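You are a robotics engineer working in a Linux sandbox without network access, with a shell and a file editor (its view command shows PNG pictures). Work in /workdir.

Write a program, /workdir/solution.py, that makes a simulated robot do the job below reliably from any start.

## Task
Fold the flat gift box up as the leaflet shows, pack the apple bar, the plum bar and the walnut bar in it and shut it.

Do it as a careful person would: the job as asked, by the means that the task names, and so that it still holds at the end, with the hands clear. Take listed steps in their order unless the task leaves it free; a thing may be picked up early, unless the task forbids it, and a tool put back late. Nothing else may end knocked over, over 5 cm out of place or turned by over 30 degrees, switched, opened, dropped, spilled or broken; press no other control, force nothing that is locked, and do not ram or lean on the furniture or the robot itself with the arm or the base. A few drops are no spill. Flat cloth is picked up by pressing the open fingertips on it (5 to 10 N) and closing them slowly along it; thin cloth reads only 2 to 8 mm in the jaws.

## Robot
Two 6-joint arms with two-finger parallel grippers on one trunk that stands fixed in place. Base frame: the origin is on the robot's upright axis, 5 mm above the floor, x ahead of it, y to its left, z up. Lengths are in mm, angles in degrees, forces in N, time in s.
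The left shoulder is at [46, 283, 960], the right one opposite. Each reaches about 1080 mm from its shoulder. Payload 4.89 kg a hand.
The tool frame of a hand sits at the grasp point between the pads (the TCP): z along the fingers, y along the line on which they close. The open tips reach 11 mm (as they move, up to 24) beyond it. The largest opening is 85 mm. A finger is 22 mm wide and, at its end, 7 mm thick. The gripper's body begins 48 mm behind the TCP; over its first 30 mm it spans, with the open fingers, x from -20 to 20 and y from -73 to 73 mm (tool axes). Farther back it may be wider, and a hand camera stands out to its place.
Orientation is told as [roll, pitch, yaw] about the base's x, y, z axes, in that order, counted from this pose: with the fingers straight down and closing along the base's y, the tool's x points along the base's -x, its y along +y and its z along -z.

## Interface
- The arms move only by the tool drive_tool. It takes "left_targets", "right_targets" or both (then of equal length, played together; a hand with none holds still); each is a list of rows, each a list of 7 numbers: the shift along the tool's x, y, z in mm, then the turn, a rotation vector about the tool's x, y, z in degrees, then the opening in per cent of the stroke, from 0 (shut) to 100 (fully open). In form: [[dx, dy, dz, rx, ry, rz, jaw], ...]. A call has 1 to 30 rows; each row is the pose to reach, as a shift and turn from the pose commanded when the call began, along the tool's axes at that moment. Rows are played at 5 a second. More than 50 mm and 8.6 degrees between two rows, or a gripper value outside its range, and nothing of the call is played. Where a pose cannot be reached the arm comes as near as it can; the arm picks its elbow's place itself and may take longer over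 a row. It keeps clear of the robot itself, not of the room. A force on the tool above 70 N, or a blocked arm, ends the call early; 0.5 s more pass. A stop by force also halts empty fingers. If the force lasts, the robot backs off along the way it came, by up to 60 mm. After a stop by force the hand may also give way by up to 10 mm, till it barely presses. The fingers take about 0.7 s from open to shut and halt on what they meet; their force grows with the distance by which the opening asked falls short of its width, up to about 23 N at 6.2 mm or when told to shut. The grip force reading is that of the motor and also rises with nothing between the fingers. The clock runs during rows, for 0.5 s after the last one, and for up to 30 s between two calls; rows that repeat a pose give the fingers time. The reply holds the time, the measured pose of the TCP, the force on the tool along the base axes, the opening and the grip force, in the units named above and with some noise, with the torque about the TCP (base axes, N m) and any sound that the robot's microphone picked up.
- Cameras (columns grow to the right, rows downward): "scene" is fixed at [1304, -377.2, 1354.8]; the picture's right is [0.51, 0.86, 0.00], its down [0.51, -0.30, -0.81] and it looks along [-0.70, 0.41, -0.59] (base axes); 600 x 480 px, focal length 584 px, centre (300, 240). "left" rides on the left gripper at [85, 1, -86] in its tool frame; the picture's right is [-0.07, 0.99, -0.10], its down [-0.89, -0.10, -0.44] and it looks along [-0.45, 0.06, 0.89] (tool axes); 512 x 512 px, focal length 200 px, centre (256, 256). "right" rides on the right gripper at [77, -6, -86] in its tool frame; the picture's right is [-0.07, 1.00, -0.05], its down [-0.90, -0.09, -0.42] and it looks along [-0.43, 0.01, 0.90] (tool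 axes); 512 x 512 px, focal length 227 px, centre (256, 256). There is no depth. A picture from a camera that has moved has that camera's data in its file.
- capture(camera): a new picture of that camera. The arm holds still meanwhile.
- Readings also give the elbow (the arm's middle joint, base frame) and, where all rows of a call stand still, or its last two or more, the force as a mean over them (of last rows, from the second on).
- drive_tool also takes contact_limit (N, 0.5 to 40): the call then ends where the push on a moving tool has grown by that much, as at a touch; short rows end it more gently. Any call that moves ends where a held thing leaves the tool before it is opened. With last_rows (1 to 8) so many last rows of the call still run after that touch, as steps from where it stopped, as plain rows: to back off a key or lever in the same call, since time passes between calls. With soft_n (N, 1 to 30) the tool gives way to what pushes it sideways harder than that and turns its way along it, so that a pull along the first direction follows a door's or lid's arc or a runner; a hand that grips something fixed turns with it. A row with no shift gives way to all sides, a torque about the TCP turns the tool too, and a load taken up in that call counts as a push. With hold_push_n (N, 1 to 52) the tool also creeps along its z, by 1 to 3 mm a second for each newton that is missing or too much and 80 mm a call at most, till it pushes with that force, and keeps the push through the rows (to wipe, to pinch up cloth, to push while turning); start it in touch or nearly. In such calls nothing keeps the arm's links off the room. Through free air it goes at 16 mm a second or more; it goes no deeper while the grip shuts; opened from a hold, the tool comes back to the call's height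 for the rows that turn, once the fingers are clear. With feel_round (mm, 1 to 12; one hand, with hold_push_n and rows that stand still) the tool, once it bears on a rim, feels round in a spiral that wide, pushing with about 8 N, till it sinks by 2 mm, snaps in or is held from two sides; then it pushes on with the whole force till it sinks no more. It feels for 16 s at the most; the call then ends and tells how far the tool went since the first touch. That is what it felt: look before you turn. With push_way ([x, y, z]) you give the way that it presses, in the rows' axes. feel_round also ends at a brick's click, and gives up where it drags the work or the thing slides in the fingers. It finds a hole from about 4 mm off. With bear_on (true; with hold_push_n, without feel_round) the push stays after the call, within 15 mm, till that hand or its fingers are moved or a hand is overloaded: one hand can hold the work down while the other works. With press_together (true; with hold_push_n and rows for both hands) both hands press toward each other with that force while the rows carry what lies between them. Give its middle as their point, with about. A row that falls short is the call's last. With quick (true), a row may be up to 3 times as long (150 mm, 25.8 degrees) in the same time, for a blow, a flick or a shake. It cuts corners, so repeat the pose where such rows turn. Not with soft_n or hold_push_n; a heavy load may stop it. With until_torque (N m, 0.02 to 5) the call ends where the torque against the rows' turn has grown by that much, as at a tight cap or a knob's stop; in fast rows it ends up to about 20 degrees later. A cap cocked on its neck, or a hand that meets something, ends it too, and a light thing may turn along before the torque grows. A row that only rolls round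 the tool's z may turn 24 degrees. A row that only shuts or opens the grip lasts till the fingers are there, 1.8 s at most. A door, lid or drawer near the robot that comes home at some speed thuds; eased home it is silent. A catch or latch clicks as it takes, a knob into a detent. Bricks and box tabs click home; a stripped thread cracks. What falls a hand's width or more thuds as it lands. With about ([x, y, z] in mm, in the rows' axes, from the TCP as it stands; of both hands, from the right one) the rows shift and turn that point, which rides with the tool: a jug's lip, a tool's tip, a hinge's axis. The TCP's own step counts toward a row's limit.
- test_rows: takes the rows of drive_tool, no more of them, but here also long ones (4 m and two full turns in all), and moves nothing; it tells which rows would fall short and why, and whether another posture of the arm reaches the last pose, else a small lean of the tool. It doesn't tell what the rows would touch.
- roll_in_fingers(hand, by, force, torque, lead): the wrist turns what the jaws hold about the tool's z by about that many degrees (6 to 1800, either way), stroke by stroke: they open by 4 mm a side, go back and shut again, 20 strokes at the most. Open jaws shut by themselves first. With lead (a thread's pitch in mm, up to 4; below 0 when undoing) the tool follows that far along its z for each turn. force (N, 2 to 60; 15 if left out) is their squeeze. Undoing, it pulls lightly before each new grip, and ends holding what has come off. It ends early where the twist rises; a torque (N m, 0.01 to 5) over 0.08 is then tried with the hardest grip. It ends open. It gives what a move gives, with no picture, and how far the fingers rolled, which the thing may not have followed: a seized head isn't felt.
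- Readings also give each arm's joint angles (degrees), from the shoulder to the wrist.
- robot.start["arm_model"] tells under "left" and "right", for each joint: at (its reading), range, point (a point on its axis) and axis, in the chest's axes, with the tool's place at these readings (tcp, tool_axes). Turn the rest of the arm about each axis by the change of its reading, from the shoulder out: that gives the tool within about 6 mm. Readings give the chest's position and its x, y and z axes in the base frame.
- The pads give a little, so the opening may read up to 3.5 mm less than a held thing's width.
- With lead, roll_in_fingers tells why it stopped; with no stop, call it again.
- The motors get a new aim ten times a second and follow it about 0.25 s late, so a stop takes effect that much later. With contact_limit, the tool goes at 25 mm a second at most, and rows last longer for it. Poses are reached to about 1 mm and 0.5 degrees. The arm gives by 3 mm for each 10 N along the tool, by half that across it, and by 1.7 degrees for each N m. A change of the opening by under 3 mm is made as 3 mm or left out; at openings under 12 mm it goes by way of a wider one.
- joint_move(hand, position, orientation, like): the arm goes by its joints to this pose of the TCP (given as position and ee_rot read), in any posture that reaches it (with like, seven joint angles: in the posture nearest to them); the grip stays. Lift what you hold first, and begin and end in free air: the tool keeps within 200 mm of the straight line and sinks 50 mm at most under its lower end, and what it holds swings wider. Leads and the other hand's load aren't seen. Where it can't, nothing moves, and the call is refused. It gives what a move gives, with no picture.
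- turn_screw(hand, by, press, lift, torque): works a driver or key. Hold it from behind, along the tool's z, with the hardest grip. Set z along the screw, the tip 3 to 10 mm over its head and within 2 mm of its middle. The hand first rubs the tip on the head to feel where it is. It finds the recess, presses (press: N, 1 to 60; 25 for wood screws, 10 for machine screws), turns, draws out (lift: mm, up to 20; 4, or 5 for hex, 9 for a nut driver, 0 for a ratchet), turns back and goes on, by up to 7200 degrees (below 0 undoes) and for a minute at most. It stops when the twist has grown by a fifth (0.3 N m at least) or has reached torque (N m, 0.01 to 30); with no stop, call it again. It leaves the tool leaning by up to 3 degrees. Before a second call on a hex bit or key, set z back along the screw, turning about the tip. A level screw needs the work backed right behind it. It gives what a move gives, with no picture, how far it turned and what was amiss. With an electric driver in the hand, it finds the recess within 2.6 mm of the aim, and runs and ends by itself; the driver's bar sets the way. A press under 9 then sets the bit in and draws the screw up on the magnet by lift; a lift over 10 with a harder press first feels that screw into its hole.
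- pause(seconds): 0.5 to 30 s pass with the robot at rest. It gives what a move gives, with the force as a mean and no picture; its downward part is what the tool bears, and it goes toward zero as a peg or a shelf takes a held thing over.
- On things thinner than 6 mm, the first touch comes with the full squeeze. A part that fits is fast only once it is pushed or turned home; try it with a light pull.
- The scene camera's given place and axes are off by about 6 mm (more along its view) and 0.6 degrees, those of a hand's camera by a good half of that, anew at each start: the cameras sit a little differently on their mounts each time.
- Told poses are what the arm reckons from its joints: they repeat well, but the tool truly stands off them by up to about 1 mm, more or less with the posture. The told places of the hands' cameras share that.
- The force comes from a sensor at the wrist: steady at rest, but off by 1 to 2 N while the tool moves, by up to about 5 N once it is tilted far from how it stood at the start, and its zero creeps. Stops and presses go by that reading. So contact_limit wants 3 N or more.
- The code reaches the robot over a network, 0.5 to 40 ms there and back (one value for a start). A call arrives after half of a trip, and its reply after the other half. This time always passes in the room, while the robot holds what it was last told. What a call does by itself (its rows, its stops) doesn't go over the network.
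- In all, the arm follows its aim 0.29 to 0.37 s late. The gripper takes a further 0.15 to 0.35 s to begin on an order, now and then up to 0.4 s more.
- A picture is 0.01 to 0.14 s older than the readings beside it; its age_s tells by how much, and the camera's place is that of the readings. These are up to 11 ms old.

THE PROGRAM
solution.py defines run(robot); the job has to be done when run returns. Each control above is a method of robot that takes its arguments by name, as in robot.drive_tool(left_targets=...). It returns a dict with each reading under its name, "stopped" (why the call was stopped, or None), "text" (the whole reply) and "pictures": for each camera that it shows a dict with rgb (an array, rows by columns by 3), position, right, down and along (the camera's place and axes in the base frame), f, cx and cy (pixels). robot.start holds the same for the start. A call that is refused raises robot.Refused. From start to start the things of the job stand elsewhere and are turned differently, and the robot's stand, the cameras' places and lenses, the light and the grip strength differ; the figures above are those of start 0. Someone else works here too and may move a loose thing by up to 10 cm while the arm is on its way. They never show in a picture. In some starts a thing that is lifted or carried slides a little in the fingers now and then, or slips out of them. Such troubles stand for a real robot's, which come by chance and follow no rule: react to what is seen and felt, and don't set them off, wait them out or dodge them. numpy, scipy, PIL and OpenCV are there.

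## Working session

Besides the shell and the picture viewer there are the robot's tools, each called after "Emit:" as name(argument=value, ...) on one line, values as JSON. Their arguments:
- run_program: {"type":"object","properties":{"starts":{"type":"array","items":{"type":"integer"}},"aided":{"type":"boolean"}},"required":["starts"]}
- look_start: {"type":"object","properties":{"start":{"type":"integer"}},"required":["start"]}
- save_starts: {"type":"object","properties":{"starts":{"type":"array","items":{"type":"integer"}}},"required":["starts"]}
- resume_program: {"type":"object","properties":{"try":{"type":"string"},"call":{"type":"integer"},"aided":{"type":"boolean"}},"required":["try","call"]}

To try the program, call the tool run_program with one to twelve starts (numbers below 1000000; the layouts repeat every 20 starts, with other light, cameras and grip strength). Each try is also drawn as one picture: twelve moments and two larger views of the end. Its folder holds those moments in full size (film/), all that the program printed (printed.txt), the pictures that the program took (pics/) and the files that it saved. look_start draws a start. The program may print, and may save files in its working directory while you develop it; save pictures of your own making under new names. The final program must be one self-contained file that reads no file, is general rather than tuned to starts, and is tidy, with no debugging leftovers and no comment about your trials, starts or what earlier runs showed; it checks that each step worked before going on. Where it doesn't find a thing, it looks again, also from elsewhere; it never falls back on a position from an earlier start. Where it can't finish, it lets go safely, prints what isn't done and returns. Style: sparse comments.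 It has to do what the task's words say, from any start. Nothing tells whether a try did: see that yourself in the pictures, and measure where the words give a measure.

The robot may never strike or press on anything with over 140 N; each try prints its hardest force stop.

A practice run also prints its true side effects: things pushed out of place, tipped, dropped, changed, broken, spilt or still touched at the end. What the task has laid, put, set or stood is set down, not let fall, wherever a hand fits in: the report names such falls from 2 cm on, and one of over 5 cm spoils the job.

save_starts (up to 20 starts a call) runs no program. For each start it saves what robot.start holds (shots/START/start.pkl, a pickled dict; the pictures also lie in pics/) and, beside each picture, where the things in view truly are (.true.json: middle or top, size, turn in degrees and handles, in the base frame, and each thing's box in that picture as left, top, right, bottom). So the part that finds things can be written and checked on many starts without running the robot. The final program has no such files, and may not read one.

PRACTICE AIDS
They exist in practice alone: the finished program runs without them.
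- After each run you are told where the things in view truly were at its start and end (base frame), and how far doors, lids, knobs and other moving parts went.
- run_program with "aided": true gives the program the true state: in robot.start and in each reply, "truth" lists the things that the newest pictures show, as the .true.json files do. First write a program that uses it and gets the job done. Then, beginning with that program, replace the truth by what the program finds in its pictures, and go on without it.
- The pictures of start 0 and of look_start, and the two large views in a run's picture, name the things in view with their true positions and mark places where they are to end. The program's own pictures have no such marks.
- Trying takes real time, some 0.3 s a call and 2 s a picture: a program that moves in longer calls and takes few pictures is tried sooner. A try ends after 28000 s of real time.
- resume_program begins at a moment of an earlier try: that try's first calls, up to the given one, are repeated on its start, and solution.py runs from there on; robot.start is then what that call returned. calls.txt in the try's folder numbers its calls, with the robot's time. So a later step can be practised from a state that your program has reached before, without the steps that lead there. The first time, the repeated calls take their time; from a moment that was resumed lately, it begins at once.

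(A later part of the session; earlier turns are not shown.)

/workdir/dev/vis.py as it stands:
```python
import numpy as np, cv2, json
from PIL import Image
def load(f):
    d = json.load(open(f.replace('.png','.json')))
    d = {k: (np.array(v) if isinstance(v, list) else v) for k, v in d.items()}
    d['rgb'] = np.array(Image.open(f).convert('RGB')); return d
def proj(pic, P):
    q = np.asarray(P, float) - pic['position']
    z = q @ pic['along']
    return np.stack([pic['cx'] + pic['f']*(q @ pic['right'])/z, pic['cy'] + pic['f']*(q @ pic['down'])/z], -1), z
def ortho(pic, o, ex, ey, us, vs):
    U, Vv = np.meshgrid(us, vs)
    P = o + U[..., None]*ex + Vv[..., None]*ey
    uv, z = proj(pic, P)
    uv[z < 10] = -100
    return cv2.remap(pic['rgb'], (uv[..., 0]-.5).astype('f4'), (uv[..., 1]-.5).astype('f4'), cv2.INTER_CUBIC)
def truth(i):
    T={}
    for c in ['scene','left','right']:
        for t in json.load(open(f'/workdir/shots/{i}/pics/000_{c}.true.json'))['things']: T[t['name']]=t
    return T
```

```bash
cd /workdir/dev; cat d_reach.py e_motion.py f_poses.py
```

```text
# ---------------------------------------------------------------- reach

BASES = {"left": vec(60, 420, 960), "right": vec(60, -420, 960)}
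UPPER_ARM, FOREARM, WRIST_SIDE, WRIST_LINK, TOOL_LENGTH = 425.0, 392.0, 134.0, 100.0, 242.0
HAND_BALLS = np.array([(0, 0, 8, 15), (0, 20, -30, 22), (0, -20, -30, 22), (0, 45, -62, 24), (0, -45, -62, 24),
                       (0, 0, -95, 42), (-20, 0, -130, 42), (0, 0, -170, 45), (0, 0, -215, 45), (78, 0, -100, 26)], float)
LEAFLET_HALF, LEAFLET_SLOPE = 210.0, vec(0, 153, 265)
Posture = namedtuple("Posture", "spare roll balls radii")


def posture(hand, pos, rot):
    """Reach to spare (mm), wrist roll and covering balls of an arm at any array of tool poses."""
    def dot(a, b):
        return (a * b).sum(-1)

    side, base = (1 if hand == "left" else -1), BASES[hand]
    fingers = rot[..., 2]
    centre = pos - TOOL_LENGTH * fingers - base
    radius = np.maximum(np.hypot(centre[..., 0], centre[..., 1]), WRIST_SIDE)
    pan = np.arctan2(centre[..., 1], centre[..., 0]) + side * np.arcsin(WRIST_SIDE / radius)
    ahead = np.stack([np.cos(pan), np.sin(pan), 0 * pan], -1)
    left = np.cross(UP, ahead)
    link = np.cross(fingers, left)
    link /= np.linalg.norm(link, axis=-1, keepdims=True)
    knee = centre - WRIST_LINK * link
    out, up = dot(knee, ahead), knee[..., 2]
    span = np.hypot(out, up)
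    rise = np.arctan2(up, out) + np.arccos(np.clip(
        (UPPER_ARM ** 2 + span ** 2 - FOREARM ** 2) / (2 * UPPER_ARM * span), -1, 1))
    elbow = UPPER_ARM * (ahead * np.cos(rise)[..., None] + UP * np.sin(rise)[..., None])
    wrist, inward = knee + side * 127 * left, -side * 138 * left
    links = [(inward, inward + elbow, 56, 9), (inward + elbow, elbow, 60, 4), (elbow, wrist, 42, 10),
             (wrist + side * 20 * left, knee, 43, 4), (knee, centre, 43, 3), (centre, centre - 20 * fingers, 43, 2)]
    balls = [base + a + t * (b - a) for a, b, _, count in links for t in np.linspace(0, 1, count)]
    balls += [pos + rot @ ball[:3] for ball in HAND_BALLS]
    radii = np.r_[[r for _, _, r, count in links for _ in range(count)], HAND_BALLS[:, 3]]
    roll = np.degrees(np.arctan2(dot(rot[..., 1], link), -dot(rot[..., 0], link)))
    trunk = base[0] + np.minimum(knee[..., 0], centre[..., 0]) - 130
    spare = np.minimum.reduce([UPPER_ARM + FOREARM - span, out - np.interp(up, [20, 130], [148, 95]), trunk,
                               4 * (175 - np.abs(roll))])
    return Posture(spare, roll, np.stack(balls, -2), radii)


def leaflet_gap(leaflet, points):
    if leaflet is None:
        return np.full(points.shape[:-1], np.inf)
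    p = leaflet.local(points)
    height = np.clip(p @ LEAFLET_SLOPE / (LEAFLET_SLOPE @ LEAFLET_SLOPE), 0, 1)
    nearest = np.clip(p[..., :1], -LEAFLET_HALF, LEAFLET_HALF) * X + height[..., None] * LEAFLET_SLOPE
    return np.linalg.norm(p - nearest, axis=-1)


def arms_gap(one, other):
    radii = one.radii + 14 * (np.arange(len(one.radii))[::-1] >= len(HAND_BALLS))
    return np.min([(np.linalg.norm(one.balls - other.balls[..., [i], :], axis=-1) - radii).min(-1) - radius
                   for i, radius in enumerate(radii)], 0)


def lack(value, wanted):
    return np.maximum(wanted - value, 0) ** 2


def stacked(poses):
    return np.array([p.pos for p in poses]), np.array([p.rot for p in poses])


def bar_gap(bar, points):
    beyond = np.abs(bar.frame.local(points)) - (bar.length / 2, bar.width / 2, BAR_HEIGHT)
    return np.linalg.norm(np.maximum(beyond, 0), axis=-1) + np.minimum(beyond.max(-1), 0)


def finger_points(pose):
    """Points on the outside of the fingertips and knuckles."""
    levels = [(11, 0, 0), (11, 13, 6), (18, 31, 43)]
    points = [(x * half, y * (pose.gap / 2 + out), tip_reach(pose.gap) - up)
              for half, out, up in levels for x in (-1, 0, 1) for y in (-1, 1)]
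    return pose.pos + np.array(points) @ pose.rot.T


# ---------------------------------------------------------------- motion

class Arms:
    def __init__(self, robot):
        self.robot, self.reply = robot, robot.start
        self.aim = {h: self.measured(h) for h in ("left", "right")}
        self.heard = ""

    def measured(self, hand):
        rot = Rotation.from_euler("xyz", self.reply[hand + "_ee_rot"], degrees=True).as_matrix()
        return Pose(vec(*self.reply[hand + "_position"]), rot @ np.diag([-1.0, 1.0, -1.0]),
                    float(np.clip(self.reply[hand + "_finger_gap"], 0, FULL_GAP)))

    def force(self, hand):
        return vec(*self.reply[hand + "_wrist_force"])

    def tip(self, hand):
        now = self.measured(hand)
        return now.pos + now.rot[:, 2] * tip_reach(now.gap)

    def wait(self, seconds):
        self.reply = self.robot.pause(seconds=seconds)
        self.heard += self.reply["text"]

    def rows(self, paths, step):
        rows = {h: [] for h in paths}
        last = {h: self.aim[h] for h in paths}
        for i in range(max(map(len, paths.values()))):
            goal = {h: path[min(i, len(path) - 1)] for h, path in paths.items()}
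            count = max(max(np.linalg.norm(goal[h].pos - last[h].pos) / step,
                            np.degrees(Rotation.from_matrix(last[h].rot.T @ goal[h].rot).magnitude()) / 8.3) for h in paths)
            count = max(1, int(np.ceil(count - 1e-6)))
            for h in paths:
                rows[h] += [between(last[h], goal[h], (k + 1) / count) for k in range(count)]
            last = goal
        return rows

    def play(self, chunk, options):
        targets = {}
        for h, poses in chunk.items():
            start, self.aim[h] = self.aim[h], poses[-1]
            targets[h + "_targets"] = [
                [*map(float, (p.pos - start.pos) @ start.rot),
                 *map(float, Rotation.from_matrix(start.rot.T @ p.rot).as_rotvec(degrees=True)),
                 float(np.clip(100 * p.gap / FULL_GAP, 0, 100))] for p in poses]
        self.reply = self.robot.drive_tool(**targets, **options)
        self.heard += self.reply["text"]
        if self.reply["stopped"] or "short by" in self.reply["text"]:
            for h in self.aim if self.reply["stopped"] else chunk:
                self.aim[h] = self.measured(h)._replace(gap=self.aim[h].gap)
            return False
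        return True

    def drive(self, paths, step=40.0, carrying=False, **options):
        """Move the hands through lists of poses. False if the move was cut short."""
        rows, before = self.rows(paths, step), dict(self.aim)
        done, count = 0, len(next(iter(rows.values())))
        while done < count:
            if self.play({h: r[done:done + 30] for h, r in rows.items()}, options):
                done += 30
                continue
            short = re.search(r"\(row (\d+):.*?short by ([\d.]+) mm", self.reply["text"])
            # Card that springs away from empty fingers stops the arm like a lost load.
            lost = not carrying and re.search(r"row (\d+).*left the tool", self.reply["text"])
            if not lost and (self.reply["stopped"] or not short or float(short[2]) > 25):
                return False
            if lost:
                rows = {h: rows.get(h, [before[h]] * count) for h in before}
            done += max(1, int(lost[1]) - 1) if lost else int(short[1])
            if lost and done == count:
                self.play({h: r[-1:] for h, r in rows.items()}, options)
        return True

    def go(self, hand, *poses, step=40.0):
        if not self.drive({hand: list(poses)}, step):
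            raise Failed(f"the {hand} hand was held up")

    def shift(self, hand, by, step=40.0):
        self.go(hand, moved(self.aim[hand], by), step=step)

    def grip(self, hand, gap):
        self.go(hand, *[self.aim[hand]._replace(gap=gap)] * 2)

    def press(self, hand, way, force, most, free=None):
        """Creep along `way`, at most so many mm, until pushing with about `force`. Gives the push."""
        free = self.force(hand) if free is None else free
        gone, push = 0.0, (free - self.force(hand)) @ way
        while push < 0.8 * force and gone < most:
            stride = min(max(0.8, 0.36 * (force - push)), most - gone + 0.01)
            self.shift(hand, way * stride, step=3.0)
            gone += stride
            push = (free - self.force(hand)) @ way
        return push


# ---------------------------------------------------------------- hand poses, in the box frame

BOX = Frame((0, 0, 0), 0)


class Crease:
    """A crease whose panel is worked with the side of the shut fingers; x points out over the flat panel."""

    def __init__(self, foot, yaw, length, camera, tilt=0.0):
        self.frame, self.length, self.camera, self.tilt = Frame(foot, yaw), length, camera, tilt

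    def finger(self, out, up, tilt=0.0):
        """The fingertips' edge that faces the crease at (out, up) from its foot."""
        return self.frame.pose((out, 0, up), lean(X, tilt), self.camera, 0.0, self.camera * (-11, -7, 0))

    def beside(self, up=0.0):
        return self.finger(self.length + 4, up)

    def holding(self, angle, lag=11.0):
        """The panel held at this angle, the fingertips `lag` short of its edge."""
        tilt = np.interp(angle, [70, 140], [0, self.tilt])
        edge = self.length * vec(cos(angle), sin(angle)) + CARD / 2 * vec(sin(angle), 1 - cos(angle))
        back = min(tilt, 90 - angle)
        return self.finger(*(edge - lag * vec(sin(back), cos(back))), tilt)


class Hand:
    """s is the sign of u on this hand's side of the box, far the sign of v away from the robot."""

    def __init__(self, name, box):
        self.name, self.far = name, 1 if box.axes[0, 1] > 0 else -1
        self.s = self.far if name == "right" else -self.far
        self.out = X * self.s

    def at(self, u, v, w, gap=0.0, tilt=0.0):
        return BOX.pose((self.s * u, v, w), lean(self.out, tilt), self.out, gap)

    def watching(self, v=0.0):
        return self.at(135, v, 95)

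    def holding(self, u, v, w, gap=45.0):
        return BOX.pose((self.s * u, v, w), lean(self.out, 25), self.out, gap, (11, 0, 0))

    def side(self, v=0.0):
        return Crease((self.s * SIDE_U, v, 0), 90 - 90 * self.s, WALL, X, 20)

    def inner(self, u=0.0):
        return Crease((self.s * u, -END_V - WALL, 0), -90, INNER_LENGTH, Y * self.s)

    def wing(self):
        return Crease((self.s * WING_U, 230, 0), 90 - 90 * self.s, RIM, X)

    def flap(self):
        return Crease((self.s * 20, FLAP_V, 0), 90, RIM, -X * self.far)

    def at_ear(self, end, angle, w=26.0):
        along, normal = vec(-self.s * sin(angle), end * cos(angle), 0), vec(self.s * cos(angle), end * sin(angle), 0)
        clear = CARD / 2 + 11 * abs(normal[0]) + 9 * abs(normal[1])
        crease = vec(self.s * (SIDE_U + 0.105 * w), end * EAR_V, w)
        return BOX.pose(crease + along * 42 + normal * clear, lean(self.out, 6), self.out)

    def at_front(self, out, up, gap=0.0, tilt=0.0, u=24.0):
        """The outer pad's lower edge at (out, up) from the front crease."""
        return BOX.pose((self.s * u, -END_V - out, up + 1), lean(-Y, tilt) - self.out * 0.2, self.out,
                        gap, (0, self.s * gap / 2, 0))

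    def on_rim(self, w):
        return BOX.pose((self.s * 45, -EAR_V, w), lean(self.out * 0.4 - Y, 35), self.out)

    def round_flap(self, angle, w, gap, slack=0.0):
        """Astride the standing flap while the lid and back wall are lifted by this angle."""
        hinge, spin = vec(0, END_V, CARD / 2), turn(X, angle)
        return BOX.pose(hinge + spin @ (vec(self.s * 35, FLAP_V + slack, w) - hinge), spin @ -UP, self.out, gap)

    def behind_lid(self, angle):
        return Crease((self.s * 25, END_V, 0), 90, WALL + LID_LENGTH, -X * self.far).holding(angle, 20)

    def behind_back(self, out, up):
        return Crease((self.s * 25, END_V + CARD / 2, 0), 90, WALL, -X * self.far).finger(out, up)

    def over_wing(self, ajar, u, spread=1.0):
        """One finger on the lid that stands so far ajar, the other beside its wing, u from the middle."""
        gap, skew = 50 * spread, 27 * spread
        along, normal = vec(0, -cos(ajar), sin(ajar)), vec(0, sin(ajar), cos(ajar))
        across = self.out * cos(skew) - normal * sin(skew)
        corner = vec(self.s * u, END_V, CARD / 2 + WALL) + along * 132 + normal * (CARD / 2 - gap * sin(skew))
        way = self.s * self.far
        return BOX.pose(corner, across * across[2] - UP, np.cross(across, UP) * way, gap, (11 * self.far, -way * gap / 2, 0))

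    def over_flap(self, ajar, beyond):
        """One finger on the lid, the other before its flap, so far beyond the flap's crease."""
        gap, skew = 52, 25
        along, normal = vec(0, -cos(ajar), sin(ajar)), vec(0, sin(ajar), cos(ajar))
        corner = (vec(self.s * 30, END_V, CARD / 2 + WALL) + along * (LID_LENGTH + beyond)
                  + normal * (CARD / 2 - gap * sin(skew)))
        return BOX.pose(corner, lean(-Y, skew - ajar) - self.out * 0.15, self.out, gap, (11, self.s * gap / 2, 0))


def tray_pairs(lead, aid):
    """The far-flung poses of the work on the tray, as the two hands take them together."""
    def alone(hand):
        return [hand.side().beside(), *[hand.at_ear(end, angle) for end in (1, -1) for angle in (-42, 20)]]

    front = [lead.inner().beside(), lead.inner().beside(70), lead.at_front(124, 4), lead.at_front(75, 88, 50, 28),
             lead.at_front(85, 80, 70, 42), lead.at_front(45, 32, 70, 42)]
    return ([(pose, aid.holding(25, 0, 0)) for pose in alone(lead)] + [(lead.holding(25, 0, 0), pose) for pose in alone(aid)]
            + [(pose, aid.holding(35, 36, 0)) for pose in front] + [(lead.at_front(1, 19), aid.holding(58, -EAR_V, WALL))])


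def lid_pairs(lead, aid):
    rear = [lead.flap().beside(75), lead.round_flap(55, 18, 0), lead.behind_lid(8), lead.behind_lid(90)]
    return [(lead.holding(25, 200, 0), aid.wing().beside()), (lead.holding(25, 200, 0), aid.wing().holding(90)),
            (lead.wing().beside(), aid.holding(25, 200, 0)), (lead.flap().beside(), aid.holding(25, 200, 0)),
            *[(pose, aid.on_rim(w)) for pose, w in zip(rear, (80, WALL, WALL, WALL))],
            (lead.over_wing(58, 105), moved(aid.on_rim(80), aid.out * 40)),
            (lead.over_wing(58, 105), aid.over_wing(68, 160)), (lead.over_wing(18, 92), aid.over_wing(18, 92)),
            (lead.over_wing(18, 92), aid.over_flap(18, 25)), (lead.behind_back(0, 30), aid.over_flap(18, -6)),
            (lead.behind_back(0, 30), aid.over_flap(0, 25))]
```

```bash
cd /workdir/dev; cat g_bench.py h_job.py z_dbg.py
```

```text
# ---------------------------------------------------------------- the workplace

TABLE_GUESS = vec(650, -50, 740)
DOWNWARD = np.diag([-1.0, 1.0, -1.0])
LOOKOUTS = [((620, 120), (600, -240)), ((760, 200), (760, -120)), ((450, 60), (450, -300))]
PARKS = {"left": (430, 400), "right": (430, -480)}
HIGH = 1090.0


class Bench:
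    """Knows where things are, and takes the hands there."""

    def __init__(self, robot):
        self.arms, self.eyes = Arms(robot), Eyes(robot)
        self.views = [self.eyes.view(*item) for item in robot.start["pictures"].items()]
        self.box, self.folds, self.bars = Frame(TABLE_GUESS, 0), {}, {}
        self.leaflet = self.table = self.hands = None

    def other(self, hand):
        return self.hands[hand is self.hands[0]]

    def strain(self, name, pos, rot):
        """How near poses come to the end of the reach or to the leaflet; 0 is comfortable."""
        arm = posture(name, pos, rot)
        gaps = (leaflet_gap(self.leaflet, arm.balls) - arm.radii).min(-1)
        return (lack(arm.spare, 35) + 20 * lack(arm.spare, 8) + lack(gaps, 30)).sum(-1)

    def crowding(self, poses, but=None):
        """How near the fingers come to the bars on the table."""
        points = np.vstack([finger_points(p) for p in poses])
        return sum(20 * lack(bar_gap(bar, points).min(), 6) for name, bar in self.bars.items() if name != but)

    def route(self, name, goal, over):
        """A way to a pose with the fingertips at least so high, clear of the leaflet and the wrist's stop."""
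        idle = next(posture(h, *aim[:2]) for h, aim in self.arms.aim.items() if h != name)
        routes = []
        for extra in (0, 60, 130, 220):
            level = self.box.origin[2] + over + tip_reach(0) + extra
            ends = [moved(p, UP * max(0, level - p.pos[2])) for p in (self.arms.aim[name], goal)]
            for twist in (0, 360, -360):
                path = [between(*ends, t, twist) for t in np.linspace(0, 1, 13)]
                arm = posture(name, *stacked(path))
                cost = (self.strain(name, *stacked(path)) + lack(arms_gap(arm, idle), 15).sum() + 4 * extra
                        + abs(twist) + 1e7 * (np.abs(np.diff(arm.roll)).max() > 180))
                routes.append((cost, (path[::2] if twist else ends) + [goal]))
        return min(routes, key=lambda r: r[0])[1]

    def fly(self, name, goal, over=80):
        self.arms.go(name, *self.route(name, goal, over))

    def travel(self, hand, goal, over=80):
        self.fly(hand.name, self.box.place(goal), over)

    def go(self, hand, *poses, step=40.0):
        self.arms.go(hand.name, *map(self.box.place, poses), step=step)

    def go_both(self, poses_of, step=20.0):
        if not self.arms.drive({h.name: [self.box.place(p) for p in poses_of(h)] for h in self.hands}, step):
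            raise Failed("the hands were held up")

    def park(self, name):
        goal = Pose(vec(*PARKS[name], HIGH), DOWNWARD, 0.0)
        if np.linalg.norm(self.arms.aim[name].pos - goal.pos) > 20:
            self.fly(name, goal, 150)

    def look(self, *cameras):
        self.views = [self.eyes.view(c) for c in cameras or ("left", "right", "scene")]
        return self.views

    def look_around(self):
        """Yields the newest pictures, and then new ones from other places."""
        yield self.views
        for spots in LOOKOUTS:
            for name in PARKS:
                self.park(name)
            for name, spot in zip(PARKS, spots):
                self.fly(name, Pose(vec(*spot, HIGH), DOWNWARD, FULL_GAP))
            yield self.look()

    def find_blank(self):
        flat = folded({})
        for views in self.look_around():
            box = self.eyes.search(views, flat, TABLE_GUESS, 600)
            box = self.eyes.fit(views, box, flat, (25, 12, 5), height_doubt=10, calibrate=True)
            if self.eyes.agreement(views, box, flat) > 0.55:
                self.eyes.learn_tones(views, box)
                self.box, self.hands = box, [Hand(name, box) for name in PARKS]
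                self.leaflet, self.table = self.eyes.find_leaflet(views, box), self.eyes.find_table(views, box)
                if self.leaflet:
                    return
        if not self.hands:
            raise Failed("the flat box is not to be seen")

    def survey(self):
        """Find the blank, the table's height and how the cameras sit."""
        flat, eyes = folded({}), self.eyes
        for _ in range(3):
            self.find_blank()
            sets = []
            for u, v, w, swing in ((115, 20, 200, 70), (105, 0, 110, 0), (85, -50, 55, 25)):
                for hand in sorted(self.hands, key=lambda h: h.s * self.box.local(self.arms.aim[h.name].pos)[0]):
                    camera = hand.out * cos(swing) - Y * hand.far * sin(swing)
                    self.travel(hand, BOX.pose((hand.s * u, hand.far * v, w), -UP, camera), 0)
                sets.append(self.look("left", "right"))
            height = self.feel_table()
            sets.append(self.look())
            views = sum(sets, [])
            box = eyes.fit(views, Frame((*self.box.origin[:2], height), self.box.yaw), flat, (12, 6, 3), calibrate=True)
            if min(eyes.agreement(pictures, box, flat) for pictures in sets) > 0.55:
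                self.box = box
                eyes.learn_tones(views, box)
                for name in BAR_HUES:
                    self.spot_bar(name, views)
                return
        raise Failed("the flat box could not be measured")

    def feel_table(self):
        hand = min(self.hands, key=lambda h: self.strain(h.name, *stacked([self.box.place(h.at(50, 0, 0))])))
        self.travel(self.other(hand), self.other(hand).watching())
        self.travel(hand, hand.at(50, 0, CARD + 12), 40)
        if self.arms.press(hand.name, -UP, 8, 30) < 4:
            raise Failed("the table is not where it was seen")
        height = self.arms.tip(hand.name)[2] - CARD
        self.travel(hand, hand.watching())
        return height

    def track(self, *cameras):
        """Measure the box anew; gives how far it has moved."""
        slabs, before, eyes = folded(self.folds), self.box, self.eyes
        box = eyes.fit(self.look(*cameras), before, slabs, (9, 4))
        if eyes.agreement(self.views, box, slabs) < 0.5:
            views = self.look()
            starts = before, eyes.search(views, slabs, before.origin, 450)
            box = max((eyes.fit(views, start, slabs, (25, 12, 5, 3)) for start in starts),
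                      key=lambda found: eyes.agreement(views, found, slabs))
            if eyes.agreement(views, box, slabs) < 0.35:
                raise Failed("the box is lost from sight")
        self.box = box
        return np.linalg.norm(box.origin - before.origin) + 2 * abs(wrap(box.yaw - before.yaw))

    def spot_bar(self, name, views, middle=None, half=560):
        def allowed(points):
            x, y, _ = np.moveaxis(self.leaflet.local(points), -1, 0) if self.leaflet else -Y
            return (self.table(points) > 15) & ((y < 0) | (np.abs(x) > LEAFLET_HALF + 1.5 * y))

        middle = self.box.origin if middle is None else middle
        bar = self.eyes.find_bar(views, name, self.box, folded(self.folds), middle, half, allowed)
        if bar:
            self.bars[name] = bar
        return bar

    def best_place(self, pairs_of, shifts, turns, rests):
        """Where the box should lie for some work, and which hand should lead it."""
        rim, frames, efforts = rim_points(folded(self.folds), 25), [self.box], [0]
        for shift, angle in product(shifts, turns):
            way = [Frame(self.box.origin + t * shift, self.box.yaw + t * angle) for t in (0.25, 0.5, 0.75, 1)]
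            swept = np.array([frame.world(rim) for frame in way])
            if self.table(way[-1].world(rests)).min() > 0 and leaflet_gap(self.leaflet, swept).min() > 25:
                frames.append(way[-1])
                efforts.append(200 + np.linalg.norm(shift) + 2 * abs(angle)
                               + sum(3 * lack(bar_gap(bar, swept).min(-1), 5).sum() for bar in self.bars.values()))
        origins, axes = np.array([f.origin for f in frames]), np.array([f.axes for f in frames])
        costs = vec(efforts, efforts)
        for cost, lead in zip(costs, self.hands):
            arms, hands = [], (lead, self.other(lead))
            for hand, (pos, rot) in zip(hands, map(stacked, zip(*pairs_of(*hands)))):
                pos, rot = origins[:, None] + pos @ axes.transpose(0, 2, 1), axes[:, None] @ rot
                cost += self.strain(hand.name, pos, rot)
                arms.append(posture(hand.name, pos, rot))
            cost += 5 * lack(arms_gap(*arms), 15).sum(-1)
        lead, place = np.unravel_index(costs.argmin(), costs.shape)
        return frames[place], self.hands[lead]

    def way_to(self, place, pose):
        """A pose carried along with the box on its way to a place."""
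        shift, angle = place.origin - self.box.origin, wrap(place.yaw - self.box.yaw)
        return [Frame(self.box.origin + t * shift, self.box.yaw + t * angle).place(pose) for t in np.linspace(0, 1, 9)]

    def easiest(self, poses_of):
        return min(self.hands, key=lambda hand: self.strain(hand.name, *stacked(poses_of(hand))))


# ---------------------------------------------------------------- the job

HOLD_FORCE = 36.0
FINGER_ROOM = 19.0
Grasp = namedtuple("Grasp", "hand point camera tilt put_camera")


def square(half, step):
    return np.mgrid[-half:half + 1:step, -half:half + 1:step, 0:1].reshape(3, -1).T


class Job(Bench):
    def __init__(self, robot):
        super().__init__(robot)
        self.lead = self.aid = self.carrier = None
        self.packed, self.bar_width = {}, BAR_WIDTH

    def steps(self):
        return [("finding the box", self.survey),
                ("folding the sides and ears", self.fold_sides),
                ("locking the front wall", self.fold_front),
                *[(f"packing the {name} bar", lambda name=name: self.pack(name)) for name in BAR_HUES],
                ("folding the lid's wings and flap", self.fold_lid),
                ("raising the back wall", self.raise_back),
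                ("shutting the lid", self.shut)]

    def hold(self, hand, u, v, gap=45.0, force=HOLD_FORCE):
        """Pin the card to the table with two fingertips."""
        self.travel(self.other(hand), self.other(hand).watching(v))
        for _ in range(4):
            self.travel(hand, hand.holding(u, v, 75, gap), 70)
            if self.track("left", "right") > 10:
                continue
            self.go(hand, *[hand.holding(u, v, w, gap) for w in (40, 20, CARD + 3)])
            if self.arms.press(hand.name, -UP, force, 22) > force / 2 and self.track("left", "right") < 12:
                return
            self.let_go(hand)
        raise Failed("the card would not stay under the holding hand")

    def let_go(self, hand):
        aim = self.arms.aim[hand.name]
        self.arms.go(hand.name, *[moved(aim, UP * up)._replace(gap=aim.gap + 8) for up in (8, 20, 80)])

    def pry(self, hand, crease, angle):
        """Lift a flat panel by friction on its edge."""
        arms, name = self.arms, hand.name
        for grip in (18, 21, 24, 21):
            inward = -self.box.axes @ crease.frame.axes[:, 0]
            self.travel(hand, crease.beside(40), 70)
            self.go(hand, crease.beside(12), crease.beside(2))
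            free = arms.force(name)
            arms.shift(name, -UP * 3, step=2)
            bearing = arms.press(name, -UP, 2, 2.4, free)
            arms.shift(name, UP * 0.3 * max(0, bearing - 2) + inward * (4 + 0.4 * grip), step=3)
            arms.press(name, inward, grip, 7, free)
            slack = (self.box.local(arms.aim[name].pos) - crease.finger(crease.length, 0).pos) @ crease.frame.axes
            angles = sweep(4, angle, 4)
            radii = crease.length + slack[0] - 0.05 * np.maximum(0, angles - 30)
            arc = [crease.finger(r * cos(a), r * sin(a) + slack[2]) for r, a in zip(radii, angles)]
            self.go(hand, *arc, *arc[-1:] * 5, step=10)
            if np.linalg.norm(free - arms.force(name)) > 2.5:
                return
            self.go(hand, crease.finger(crease.length + 14, crease.length + 10))
            self.track("left", "right")
        raise Failed("a panel would not lift off the table")

    def fold_up(self, hand, panel, crease, peak, dwell):
        """Bend a panel well past the angle at which it is to rest."""
        for _ in range(2):
            self.pry(hand, crease, 50)
            self.go(hand, *[crease.holding(a, np.interp(a, [55, 90], [4, 11])) for a in sweep(62, peak, 8)], step=9)
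            self.arms.wait(dwell)
            self.go(hand, *[crease.holding(a) for a in sweep(peak, peak / 2, 18)], crease.beside(75))
            standing = {**self.folds, panel: 0.57 * peak}
            if self.eyes.shows(self.look(hand.name), self.box, standing, panel, {panel: 0}) < 0.6:
                self.folds = standing
                return
        raise Failed("a panel would not stand")

    def fold_side(self, hand):
        v = min((0, -15, 15, -30, 30, -45, 45), key=lambda v: self.crowding([self.box.place(hand.side(v).beside())]))
        self.fold_up(hand, ("side", hand.s), hand.side(v), 160, 6)

    def fold_ears(self, hand):
        for end, peak in ((1, 163), (-1, 156)):
            self.travel(hand, hand.at_ear(end, -42), 72)
            self.go(hand, *[hand.at_ear(end, a) for a in sweep(-25, peak, 14)], step=15)
            self.arms.wait(3)
            self.go(hand, *[hand.at_ear(end, a) for a in sweep(peak, peak / 2, 25)], hand.at_ear(end, peak / 2, 75))
            self.folds["ear", hand.s, end] = 90
        self.go(hand, *[hand.side().finger(30, up, 12) for up in (75, 34)])
        self.go(hand, *[hand.side().finger(out, 34, 12) for out in (10, 0, 0, 0, 20)], hand.side().beside(75), step=20)

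    def fold_sides(self):
        place, self.lead = self.best_place(tray_pairs, square(200, 20), [0], rectangle(-85, 85, -100, 130))
        self.aid = self.other(self.lead)
        if place is not self.box:
            self.hold(self.aid, 25, 0, force=10)
            self.arms.shift(self.aid.name, place.origin - self.box.origin, step=8)
            self.box = Frame(place.origin, self.box.yaw)
            self.let_go(self.aid)
        self.hold(self.aid, 25, 0)
        self.fold_side(self.lead)
        self.let_go(self.aid)
        self.hold(self.lead, 25, 0)
        self.fold_side(self.aid)
        self.fold_ears(self.aid)
        self.let_go(self.lead)
        self.hold(self.aid, 35, 36, gap=20)
        self.fold_ears(self.lead)

    def bend_front(self):
        """Raise the front wall, and bend the inner wall over its top."""
        hand = self.lead
        u = min((0, 15, -15, 30, -30), key=lambda u: self.crowding(
            map(self.box.place, [hand.inner(u).beside(), hand.at_front(124, 4, u=24 + u)])))
        self.pry(hand, hand.inner(u), 64)
        self.go(hand, hand.inner(u).finger(INNER_LENGTH + 14, 50))
< truncated lines 301-367 >
...me.yaw - thought.yaw, 180)) < 12:
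                return grasp, Frame(bar.frame.origin, thought.yaw + wrap(bar.frame.yaw - thought.yaw, 180))
        raise Failed(f"the {name} bar is not to be seen")

    def take(self, grasp, frame, width):
        arms, name = self.arms, grasp.hand.name
        arms.go(name, *[self.grasp_pose(frame, grasp, grasp.camera, up, width + 14) for up in (80, 70, 50, 22)])
        if arms.drive({name: [self.grasp_pose(frame, grasp, grasp.camera, 0, width + 14)]}, step=5, contact_limit=6):
            arms.grip(name, 0)
            if arms.measured(name).gap > 10:
                return True
        arms.grip(name, width + 14)
        arms.shift(name, UP * 80)
        return False

    def carry(self, grasp, slot):
        arms, name = self.arms, grasp.hand.name
        width = arms.measured(name).gap
        above, low, down = (self.grasp_pose(slot, grasp, grasp.put_camera, CARD + up, 0) for up in (65, 9, -0.5))
        self.carrier = name
        if arms.drive({name: self.route(name, above, 72) + [low]}, step=30, carrying=True):
            arms.drive({name: [down]}, step=3, carrying=True, contact_limit=4)
        self.release()
        return width + 1

    def release(self):
        """Set down what is still in the hand."""
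        arms, name = self.arms, self.carrier
        height = arms.tip(name)[2] - self.box.origin[2] - CARD
        if arms.measured(name).gap > 10:
            if height > 12:
                arms.drive({name: [moved(arms.aim[name], -UP * height)]}, step=4, carrying=True, contact_limit=4)
            arms.grip(name, arms.measured(name).gap + 7)
        self.carrier = None
        arms.shift(name, UP * 85)

    def slot(self, index):
        """Where the middle of a bar is to end, and where it is set down with room for the fingers."""
        width = self.bar_width
        final = (index - 1) * width + FINGER_ROOM * ((index == 2) - 0.5)
        return final, (-24, final + FINGER_ROOM, final)[index]

    def pack(self, name):
        index = len(self.packed)
        for _ in range(5):
            grasp, frame = self.hover(name, self.box.sub((0, self.slot(index)[1], 0)))
            hand = grasp.hand
            if self.take(grasp, frame, min(self.bars.pop(name).width, 38)):
                self.bar_width = max(self.carry(grasp, self.box.sub((0, self.slot(index)[1], 0))), 31)
                final, dropped = self.slot(index)
                self.arms.grip(hand.name, 75)
                bar = self.spot_bar(name, self.look(hand.name), self.box.origin + UP * CARD, 300)
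                if bar and np.linalg.norm(self.box.local(bar.frame.origin)[:2] - (0, dropped)) < 16:
                    self.packed[name] = self.bars.pop(name)
                    if dropped > final:
                        self.nudge(hand, grasp.put_camera, dropped + self.bar_width / 2, final + self.bar_width / 2)
                    return
        raise Failed(f"the {name} bar did not get into the box")

    def nudge(self, hand, camera, start, end):
        """Slide a bar toward the front wall, by its rear edge."""
        path = (start + 7, 80), (start + 7, 50), (start + 7, 8), (end, 8), (end + 5, 8), (end + 5, 90)
        self.go(hand, *[BOX.pose((0, v + 13, w), -UP, camera) for v, w in path], step=12)
        self.track(hand.name, "scene")

    def drag(self, place):
        """Slide the tray to a place by its front wall."""
        hand = self.easiest(lambda h: self.way_to(place, h.at(24, -EAR_V, 26, 0, 11)))
        self.park(self.other(hand).name)
        self.travel(hand, hand.at(24, -EAR_V, 80, 34, 11))
        self.track(hand.name, "scene")
        self.go(hand, *[hand.at(24, -EAR_V, w, 34, 11) for w in (70, 45, 26)])
        self.arms.grip(hand.name, 0)
        self.arms.go(hand.name, *self.way_to(place, hand.at(24, -EAR_V, 25, 0, 11)), step=12)
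        self.box = place
        self.arms.grip(hand.name, 30)
        self.arms.shift(hand.name, UP * 60)

    def fold_lid(self):
        place, self.lead = self.best_place(lid_pairs, square(250, 25), range(-45, 46, 15), rectangle(-85, 85, -100, 240))
        lead, aid = self.lead, self.other(self.lead)
        self.aid = aid
        if place is not self.box:
            self.drag(place)
        self.hold(lead, 25, 200)
        self.fold_up(aid, ("wing", aid.s), aid.wing(), 118, 1)
        self.let_go(lead)
        self.hold(aid, 25, 200)
        self.fold_up(lead, ("wing", lead.s), lead.wing(), 118, 1)
        self.fold_up(lead, "flap", lead.flap(), 140, 3)
        self.let_go(aid)

    def raise_back(self):
        """Break the back wall's crease by lifting the lid's flap, then push the lid upright from behind."""
        arms, hand, aid = self.arms, self.lead, self.aid
        self.travel(aid, aid.on_rim(80))
        self.travel(hand, hand.round_flap(0, 75, 50, 5))
        self.track("left", "right")
        self.go(aid, aid.on_rim(58))
        arms.press(aid.name, -UP, 18, 14)
        self.go(hand, hand.round_flap(0, 55, 50, 5), hand.round_flap(0, 18, 50, 5), *[hand.round_flap(0, 18, 0)] * 4)
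        self.go(hand, *[hand.round_flap(a, 18, 0) for a in sweep(0, 55, 5)])
        arms.wait(3)
        self.go(hand, *[hand.round_flap(a, 18, 0) for a in sweep(55, 24, 8)])
        arms.grip(hand.name, 30)
        self.go(hand, hand.round_flap(24, 80, 30))
        self.travel(hand, moved(hand.behind_lid(9), Y * 12), 170)
        self.go(hand, *[hand.behind_lid(a) for a in sweep(9, 90, 5)])
        self.go(hand, *[hand.over_wing(80 - 22 * t, 30 + 75 * t, t) for t in np.linspace(0, 1, 5)])
        self.folds.update(back=89, lid=32)

    def tuck_wings(self):
        arms, aid = self.arms, self.aid
        arms.shift(aid.name, UP * 20)
        beside = aid.over_wing(68, 105)
        self.go(aid, moved(aid.on_rim(80), aid.out * 40), aid.at(135, -EAR_V, 85))
        self.travel(aid, moved(beside, aid.out * 55))
        self.track("left", "right")
        self.go(aid, beside, aid.over_wing(58, 105))
        self.go_both(lambda hand: [hand.over_wing(58, u) for u in sweep(105, 72, 5)])
        self.go_both(lambda hand: [hand.over_wing(a, 72) for a in sweep(58, 38, 3)])
        self.go_both(lambda hand: [hand.over_wing(a, 72) for a in sweep(38, 18, 3)])
        self.go_both(lambda hand: [hand.over_wing(18, u) for u in (80, 92)])
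        self.folds.update({"lid": 72, ("wing", 1): 90, ("wing", -1): 90})

    def tuck_flap(self):
        hand, aid = self.lead, self.aid
        self.arms.shift(aid.name, UP * 45)
        self.travel(aid, moved(aid.over_flap(18, 25), UP * 45), 0)
        self.track()
        self.go(aid, aid.over_flap(18, 25), step=15)
        self.travel(hand, hand.behind_back(25, 30), 115)
        self.go(hand, hand.behind_back(0, 30), step=8)
        self.go(aid, aid.over_flap(18, -6), step=5)
        self.go(aid, *[aid.over_flap(a, -6) for a in sweep(18, 11, 1.5)])
        self.go(aid, aid.over_flap(11, 22), step=8)
        self.go(aid, *[aid.over_flap(a, 22) for a in sweep(11, -0.5, 1.5)])
        self.arms.wait(4)
        self.go(hand, hand.behind_back(20, 30), hand.behind_back(20, 90))
        self.folds = dict.fromkeys(PANELS.keys() - {"base"}, 90)

    def shut(self):
        self.tuck_wings()
        self.tuck_flap()
        for hand in (self.aid, self.lead):
            self.travel(hand, hand.watching())
        self.arms.wait(3)
        self.track()
        if self.eyes.shows(self.views, self.box, self.folds, "lid", {"lid": 82}) > 0.5:
            raise Failed("the lid stands ajar")

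    def lift_off(self, name):
        arms = self.arms
        if self.carrier == name:
            self.release()
        arms.grip(name, max(arms.aim[name].gap, 20))
        arms.shift(name, UP * max(0, HIGH - 120 - arms.aim[name].pos[2]))

    def stand_clear(self):
        for move, name in product((self.lift_off, self.park), PARKS):
            try:
                move(name)
            except (Failed, self.arms.robot.Refused) as trouble:
                print(f"Could not take the {name} hand clear: {trouble}.")


def run(robot):
    job = Job(robot)
    steps = job.steps()
    for done, (_, step) in enumerate(steps):
        try:
            step()
        except (Failed, robot.Refused) as trouble:
            print(f"Stopped: {trouble}. Not done: {', '.join(what for what, _ in steps[done:])}.")
            break
    job.stand_clear()
# ---- dev only
import pickle, sys
SHORT = {'right side':'RS','left side':'LS','right front ear':'RFE','left front ear':'LFE','right back ear':'RBE','left back ear':'LBE','front wall':'FW','wall top':'WT','inner wall':'IW','back wall':'BW','lid':'LID','lid flap':'FLAP','right lid wing':'RW','left lid wing':'LW'}
def f1(v): return '('+','.join(f'{x:.1f}' for x in v)+')'
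def log(*a):
    with open('log.txt','a') as f: print(*a, file=f)
def true_box(T):
    T = {t['name'].replace('flat gift box','').strip(): t for t in T}
    ref = {'right side':(81.5,0),'left side':(-81.5,0),'front wall':(0,-86.6),'back wall':(0,86.6)}
    A = [(0,0)]+[ref[n] for n in ref if n in T]; Bp = [T['']['centre'][:2]]+[T[n]['pivot'][:2] for n in ref if n in T]
    ys = [T['']['yaw']]
    A, Bp = np.array(A,float), np.array(Bp,float)
    a, b = A-A.mean(0), Bp-Bp.mean(0)
    yaw = T['']['yaw']
    if len(A) > 2: yaw += wrap(np.degrees(np.arctan2((a[:,0]*b[:,1]-a[:,1]*b[:,0]).sum(), (a*b).sum()))-yaw)*.6
    o = Bp.mean(0)-turn(UP,yaw)[:2,:2]@A.mean(0)
    z = (T['']['centre'][2]+sum(T['']['foot_top_z']))/3-1.5
    return Frame((*o,z), yaw)
class Spy:
    def __init__(s, robot, n=0):
        s.r, s.start, s.Refused, s.n = robot, robot.start, robot.Refused, n
        s.job = None; s.seen = {}; s.truth = robot.start.get('truth')
    def __getattr__(s, name):
        def call(**kw):
            r = getattr(s.r, name)(**kw); s.n += 1
            fr = sys._getframe(1)
            while fr.f_back and (type(fr.f_locals.get('self')).__name__ != 'Job' or fr.f_code.co_name in ('go','fly','travel','go_both','look','<listcomp>')) and fr.f_code.co_name not in ('run','main'): fr = fr.f_back
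            line = f"{s.n} {fr.f_code.co_name}"
            B = s.job.box if s.job and s.job.box else Frame((0,0,0),0)
            if name == 'capture': line += ' cap '+kw['camera']
            if name == 'test_rows':
                log(line, r['text'][:200]); return r
            if 'left_position' in r and name != 'capture':
                line += f" {r['time_s']:.0f}s"
                for h in ('left','right'):
                    if h+'_targets' in kw or name != 'drive_tool':
                        R = Rotation.from_euler('xyz', r[h+'_ee_rot'], degrees=True).as_matrix() @ np.diag([-1.,1,-1])
                        g = r[h+'_finger_gap']
                        line += f" {h[0]}{f1(B.local(vec(*r[h+'_position'])+R[:,2]*tip_reach(g)))} F{f1(vec(*r[h+'_wrist_force'])@B.axes)}" + (f" g{g:.0f}" if g > 1 else '')
            if r.get('truth'):
                s.truth = r['truth']; line += ' |'
                for t in r['truth']:
                    n = t['name'].replace('flat gift box','').strip()
                    if n == '' or n.endswith(' bar'):
                        c = B.local(t['centre']); k = n[:1] or 'B'
                        v = vec(*c, wrap(t['yaw']-B.yaw), t['tilt']); txt = f"{k}({c[0]:.0f},{c[1]:.0f},{c[2]:.0f},{v[3]:.0f}d"+(f",tilt{t['tilt']}" if t['tilt'] else '')+')'
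                        if n: v = vec(*t['centre'], t['yaw'], t['tilt']); s.seen.setdefault(k, v)
                    elif 'now' in t: k = SHORT[n]; v = vec(t['now']); txt = f"{k}={t['now']:.0f}"
                    else: continue
                    if np.abs(v-s.seen.get(k, 0)).max() > (.9 if len(v) == 1 else 1.3): s.seen[k] = v; line += ' '+txt
            extra = [l[:160] for l in r['text'].split('\n') if not l.startswith(('left_','right_','time_s','chest','left joints','right joints'))] if name != 'capture' else []
            log(line, *extra)
            return r
        return call

def spy_on(cls, name, fmt):
    f = getattr(cls, name)
    def g(self, *a, **k):
        r = f(self, *a, **k); log('  ', name, fmt(self, r, *a)); return r
    setattr(cls, name, g)
def box_err(j):
    T = j.arms.robot.truth
    if not T or not any(t['name']=='flat gift box' for t in T): return ''
    t = true_box(T); return 'err'+f1([*j.box.local(t.origin), wrap(t.yaw-j.box.yaw)]).replace('.',"'")
def bar_err(j, r, name):
    if not r: return name+' None'
    t = [t for t in j.arms.robot.truth or [] if t['name']==name+' bar']
    return f"{name} {r.length:.0f}x{r.width:.0f} "+(f1([*r.frame.local(t[0]['centre'])[:2], wrap(t[0]['yaw']-r.frame.yaw,180)]) if t else '')
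spy_on(Eyes, 'agreement', lambda s, r, *a: f'{r:.2f}')
spy_on(Eyes, 'shows', lambda s, r, *a: f'{r:.2f}')
spy_on(Bench, 'track', lambda s, r, *a: f'{r:.1f} '+box_err(s))
spy_on(Bench, 'survey', lambda s, r, *a: box_err(s)+str({k: v.round(1).tolist() for k, v in s.eyes.errors.items()}))
spy_on(Bench, 'spot_bar', lambda s, r, n, *a: bar_err(s, r, n))
spy_on(Bench, 'best_place', lambda s, r, *a: f"{f1(r[0].origin-s.box.origin)} {r[0].yaw-s.box.yaw:.0f} {r[1].name}")
def dump(j):
    F = lambda f: f and (f.origin.tolist(), f.yaw); L = lambda d: {k: v.tolist() for k, v in d.items()}
    return dict(box=F(j.box), leaflet=F(j.leaflet), folds=j.folds, bars={k: (F(b.frame), b.length, b.width) for k, b in j.bars.items()}, packed=list(j.packed), width=j.bar_width,
                errors=L(j.eyes.errors), card=L(j.eyes.card), table=L(j.eyes.table), lead=j.lead and j.lead.name, aim={h: (a.pos.tolist(), a.rot.tolist(), float(a.gap)) for h, a in j.arms.aim.items()})
def restore(j, d):
    A = lambda d: {k: np.array(v) for k, v in d.items()}
    j.box, j.leaflet, j.folds, j.packed, j.bar_width = Frame(*d['box']), Frame(*d['leaflet']), d['folds'], dict.fromkeys(d['packed']), d['width']
    j.bars = {k: Bar(Frame(*b[0]), *b[1:]) for k, b in d['bars'].items()}
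    j.eyes.errors, j.eyes.card, j.eyes.table = A(d['errors']), A(d['card']), A(d['table'])
    j.hands = [Hand(n, j.box) for n in PARKS]; j.lead = j.hands[d['lead'] == 'right']; j.aid = j.other(j.lead)
    j.arms.aim = {h: Pose(np.array(a[0]), np.array(a[1]), a[2]) for h, a in d['aim'].items()}
    j.table = j.eyes.find_table(j.look(), j.box)
RESUME, LAST = None, 99
def run(robot):
    spy = Spy(robot, RESUME[1] if RESUME else 0)
    if RESUME: robot.start.setdefault('pictures', {})
    job = spy.job = Job(spy)
    if RESUME: restore(job, RESUME[2])
    try:
        for k, (what, step) in enumerate(job.steps()):
            if (RESUME and k < RESUME[0]) or k > LAST: continue
            log('STEP', k, spy.n, what)
            with open('states.txt', 'a') as f: print(repr((k, spy.n, dump(job))), file=f)
            step()
        log('DONE')
    except (Failed, robot.Refused) as e: log('FAILED', e); print('FAILED', e)
    job.stand_clear(); job.look('scene', 'right')
    log('END', ' '.join(f'{k}={v[0]:.0f}' for k, v in spy.seen.items() if len(v) == 1))
```

```bash
cd /workdir/dev; sed -n 108,190p h_job.py; cat mock.py; cat sm lg mk.sh
```

```text
        self.let_go(self.lead)
        self.hold(self.aid, 35, 36, gap=20)
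        self.fold_ears(self.lead)

    def bend_front(self):
        """Raise the front wall, and bend the inner wall over its top."""
        hand = self.lead
        u = min((0, 15, -15, 30, -30), key=lambda u: self.crowding(
            map(self.box.place, [hand.inner(u).beside(), hand.at_front(124, 4, u=24 + u)])))
        self.pry(hand, hand.inner(u), 64)
        self.go(hand, hand.inner(u).finger(INNER_LENGTH + 14, 50))
        path = [(124, 30), (124, 4)] + [(91 * cos(a) + 13, 91 * sin(a) - 15) for a in sweep(12, 66, 8)]
        self.go(hand, *[hand.at_front(*p, u=24 + u) for p in path], step=14)
        self.go(hand, *[hand.at_front(84 * cos(a) + 13, 84 * sin(a) - 6) for a in sweep(72, 106, 8)], step=7)
        self.go(hand, *[hand.at_front(*p) for p in ((-19, 70), (-26, 64), (-29, 56), (-28, 49), (-26, 44))], step=3)
        self.arms.wait(3)
        self.go(hand, *[hand.at_front(*p) for p in ((-28, 56), (-20, 72), (0, 84), (25, 92), (60, 100))])
        self.folds.update(front=50, inner=60)

    def fold_front(self):
        """One hand clamps the doubled wall; the other presses its tabs into the base."""
        arms, hand, aid = self.arms, self.lead, self.aid
        self.bend_front()
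        self.track("left", "right")
        self.go(hand, *[hand.at_front(out, up, 70, 42) for out, up in ((85, 80), (65, 55), (45, 32))])
        self.go(hand, *[hand.at_front(41 * cos(a) + 1, 41 * sin(a) + 1, 70, 42) for a in sweep(48, 90, 10)])
        self.go(hand, *[hand.at_front(1, *p) for p in ((42, 42, 42), (34, 40, 36), (27, 32, 27))], step=3)
        arms.heard = ""
        self.go(hand, *[hand.at_front(1, *p) for p in ((24, 21, 17), (21, 14, 8), (19, 8, 0))], step=2)
        self.let_go(aid)
        self.go(aid, *[aid.holding(58, -EAR_V, w, 0) for w in (85, 70, 60)], step=15)
        free = arms.force(aid.name)
        for force, clamp in ((8, 8), (20, 8), (32, 8), (45, 8), (60, 8), (60, 0)):
            if arms.heard.count("click") < 2:
                if clamp != arms.aim[hand.name].gap:
                    arms.grip(hand.name, clamp)
                arms.press(aid.name, -UP, force, 10, free)
        arms.grip(hand.name, 30)
        arms.press(aid.name, -UP, 45, 6, free)
        arms.wait(2)
        arms.shift(aid.name, UP * 50)
        arms.shift(hand.name, UP * 60)
        if "click" not in arms.heard:
            raise Failed("the tabs did not click home")
        self.folds.update(dict.fromkeys([("side", 1), ("side", -1), "front", "top", "inner"], 90))
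        for h in (aid, hand):
            self.travel(h, h.watching())
        self.track()

    def grasp_pose(self, frame, grasp, camera, up, gap):
        way = grasp.camera @ camera
        point = X * grasp.point * way + UP * (5 + up + 11 * abs(sin(grasp.tilt)))
        return frame.pose(point, lean(camera, grasp.tilt), camera, gap)

    def plan_grasp(self, name, slot):
        def cost(grasp):
            taking = [self.grasp_pose(self.bars[name].frame, grasp, grasp.camera, up, 50) for up in (0, 70)]
            putting = [self.grasp_pose(slot, grasp, grasp.put_camera, 0, 40)]
            pos, rot = stacked(taking + putting)
            rolls = posture(grasp.hand.name, pos, rot).roll
            return (self.strain(grasp.hand.name, pos, rot) + self.crowding(taking[:1], but=name)
                    + grasp.tilt ** 2 + grasp.point ** 2 + np.ptp(rolls) / 4)

        options = product(self.hands, (0, -12, 12), (X, -X), (0, -12, 12, -24, 24), (X, -X))
        return min((Grasp(*option) for option in options), key=cost)

    def hover(self, name, slot):
        """Bring an open hand over a bar and measure it from there."""
        for _ in range(5):
            if name not in self.bars:
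                self.look()
                if not any(self.spot_bar(name, views) for views in self.look_around()):
                    break
            grasp, thought = self.plan_grasp(name, slot), self.bars.pop(name).frame
            self.park(self.other(grasp.hand).name)
            self.fly(grasp.hand.name, self.grasp_pose(thought, grasp, grasp.camera, 85, 75))
            bar = self.spot_bar(name, self.look(grasp.hand.name), thought.origin, 210)
            if bar and np.linalg.norm(bar.frame.origin - thought.origin) < 12 and abs(wrap(bar.frame.yaw - thought.yaw, 180)) < 12:
                return grasp, Frame(bar.frame.origin, thought.yaw + wrap(bar.frame.yaw - thought.yaw, 180))
        raise Failed(f"the {name} bar is not to be seen")

    def take(self, grasp, frame, width):
        arms, name = self.arms, grasp.hand.name
import sys, pickle, time; sys.path.insert(0,'/workdir/dev')
from vis import truth
for f in ('a_core','b_blank','c_vision','d_reach','e_motion','f_poses','g_bench','h_job'): exec(compile(open(f'/workdir/dev/{f}.py').read(),f,'exec'))
cv2.setNumThreads(1)
def one(i):
    T=truth(i); b=T['flat gift box']; z=b['foot_top_z'][0]; L=T['leaflet']; Lf=Frame((*L['centre'][:2],z),L['yaw']).sub((0,-96,0))
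    class R: start=pickle.load(open(f'/workdir/shots/{i}/start.pkl','rb')); Refused=KeyError
    j=Job(R); A=j.arms; W={}; tm=[0]; j.find_blank()
    bars={n:Bar(Frame((*T[n+' bar']['centre'][:2],z),T[n+' bar']['yaw']),*T[n+' bar']['size'][:2]) for n in BAR_HUES}
    def play(chunk,options):
        fr=sys._getframe(1)
        while fr.f_code.co_filename not in('h_job','g_bench') or fr.f_code.co_name in('go','fly','travel','go_both'): fr=fr.f_back
        n=len(next(iter(chunk.values()))); tm[0]+=n*.2+.5
        P={h:posture(h,*stacked(chunk.get(h,[A.aim[h]]*n))) for h in A.aim}
        def note(k,v,lim):
            if v<lim: k=fr.f_code.co_name+':'+k; W[k]=min(W.get(k,1e9),round(float(v)))
        for h in chunk:
            note(h[0]+'R',P[h].spare.min(),8); note(h[0]+'roll',170-np.abs(P[h].roll).max(),0); note(h[0]+'L',(leaflet_gap(Lf,P[h].balls)-P[h].radii).min(),8); A.aim[h]=chunk[h][-1]
            g=leaflet_gap(Lf,P[h].balls)-P[h].radii
            if len(sys.argv)>1 and g.min()<5: r,k=np.unravel_index(g.argmin(),g.shape); print(i,fr.f_code.co_name,fr.f_lineno,h,'row',r,n,'ball',k,g.min().round(),j.box.local(chunk[h][r].pos).round(),Lf.local(P[h].balls[r,k]).round())
        g=arms_gap(P['left'],P['right'])
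        if len(sys.argv)>1 and g.min()<3: print(i,fr.f_code.co_name,fr.f_lineno,'A row',g.argmin(),n,g.min().round(),[(h,j.box.local(c[g.argmin()].pos).round()) for h,c in chunk.items()])
        note('A',arms_gap(P['left'],P['right']).min(),5)
        A.heard+='click click'; return True
    A.play=play; A.wait=lambda s:tm.__setitem__(0,tm[0]+s); A.force=lambda h:np.random.randn(3)*30
    A.press=lambda h,w,f,*a:(tm.__setitem__(0,tm[0]+2),f)[1]; A.measured=lambda h:A.aim[h]._replace(gap=34)
    j.find_blank=lambda:None; j.look=lambda *a:[]; j.track=lambda *a:0
    E=j.eyes; E.fit=lambda *a,**k:Frame((*b['centre'][:2],z),b['yaw']); E.agreement=lambda *a:1; E.shows=lambda *a:0
    def spot(n,*a):
        j.bars[n]=bars[n]._replace(frame=j.box.sub((0,j.slot(len(j.packed))[1],0))) if sys._getframe(1).f_code.co_name=='pack' else bars[n]
        return j.bars[n]
    j.spot_bar=spot; G=[]; tk=j.take
    j.take=lambda g,*a:(G.append(f'{g.hand.name[0]}{g.tilt}/{g.point}'),tk(g,*a))[1]
    bp=j.best_place
    def best(*a):
        f,l=bp(*a); G.append('(%.0f %.0f %.0f %s)'%(*(f.origin-j.box.origin)[:2],f.yaw-j.box.yaw,l.name[0])); return f,l
    j.best_place=best
    for _,s in j.steps(): s()
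    j.stand_clear()
    return f'{i} '+' '.join(G)+' '+' '.join(f'{k}={v}' for k,v in W.items())
from multiprocessing import Pool
with Pool(2) as p: print('\n'.join(p.map(one,list(map(int,sys.argv[1:])) or range(20))))
#!/bin/bash
# sm [run number]: one summary per start
cd /workdir; date +%T; n=${1:-$(ls runs | tail -1 | cut -c1-3)}
for d in runs/${n}_*; do echo "${d#runs/} $(grep -h STEP $d/log.txt | tail -1 | cut -c1-10) $(grep -h 'FAILED\|^END\|DONE' $d/log.txt | tr '\n' ' ') short:$(grep -c 'out of reach' $d/log.txt)"; done
#!/bin/bash
# lg [first line] [run-dir suffix]
cd /workdir; date +%T; d=$(ls -d runs/*$2 | tail -1); echo $d; tail -n +${1:-1} $d/log.txt | grep -v '^[0-9]* \(hold\|let_go\) ' | sed 's/; the commanded pose is now the measured one//; s/\.[0-9]\([,)]\)/\1/g;' | cut -c1-200
#!/bin/bash
# mk.sh            final program
# mk.sh dbg [RUN STEP] with logging, optionally resuming at a step of a run
cd /workdir/dev; cat [a-h]_*.py > ../solution.py
[ -n "$1" ] && cat z_dbg.py >> ../solution.py
[ -n "$2" ] && { l=$(grep "^($3, " ../runs/$2/states.txt); echo "RESUME = $l" >> ../solution.py; echo "$l" | cut -c1-12; }
python3 -m py_compile ../solution.py; rm -rf ../__pycache__
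```

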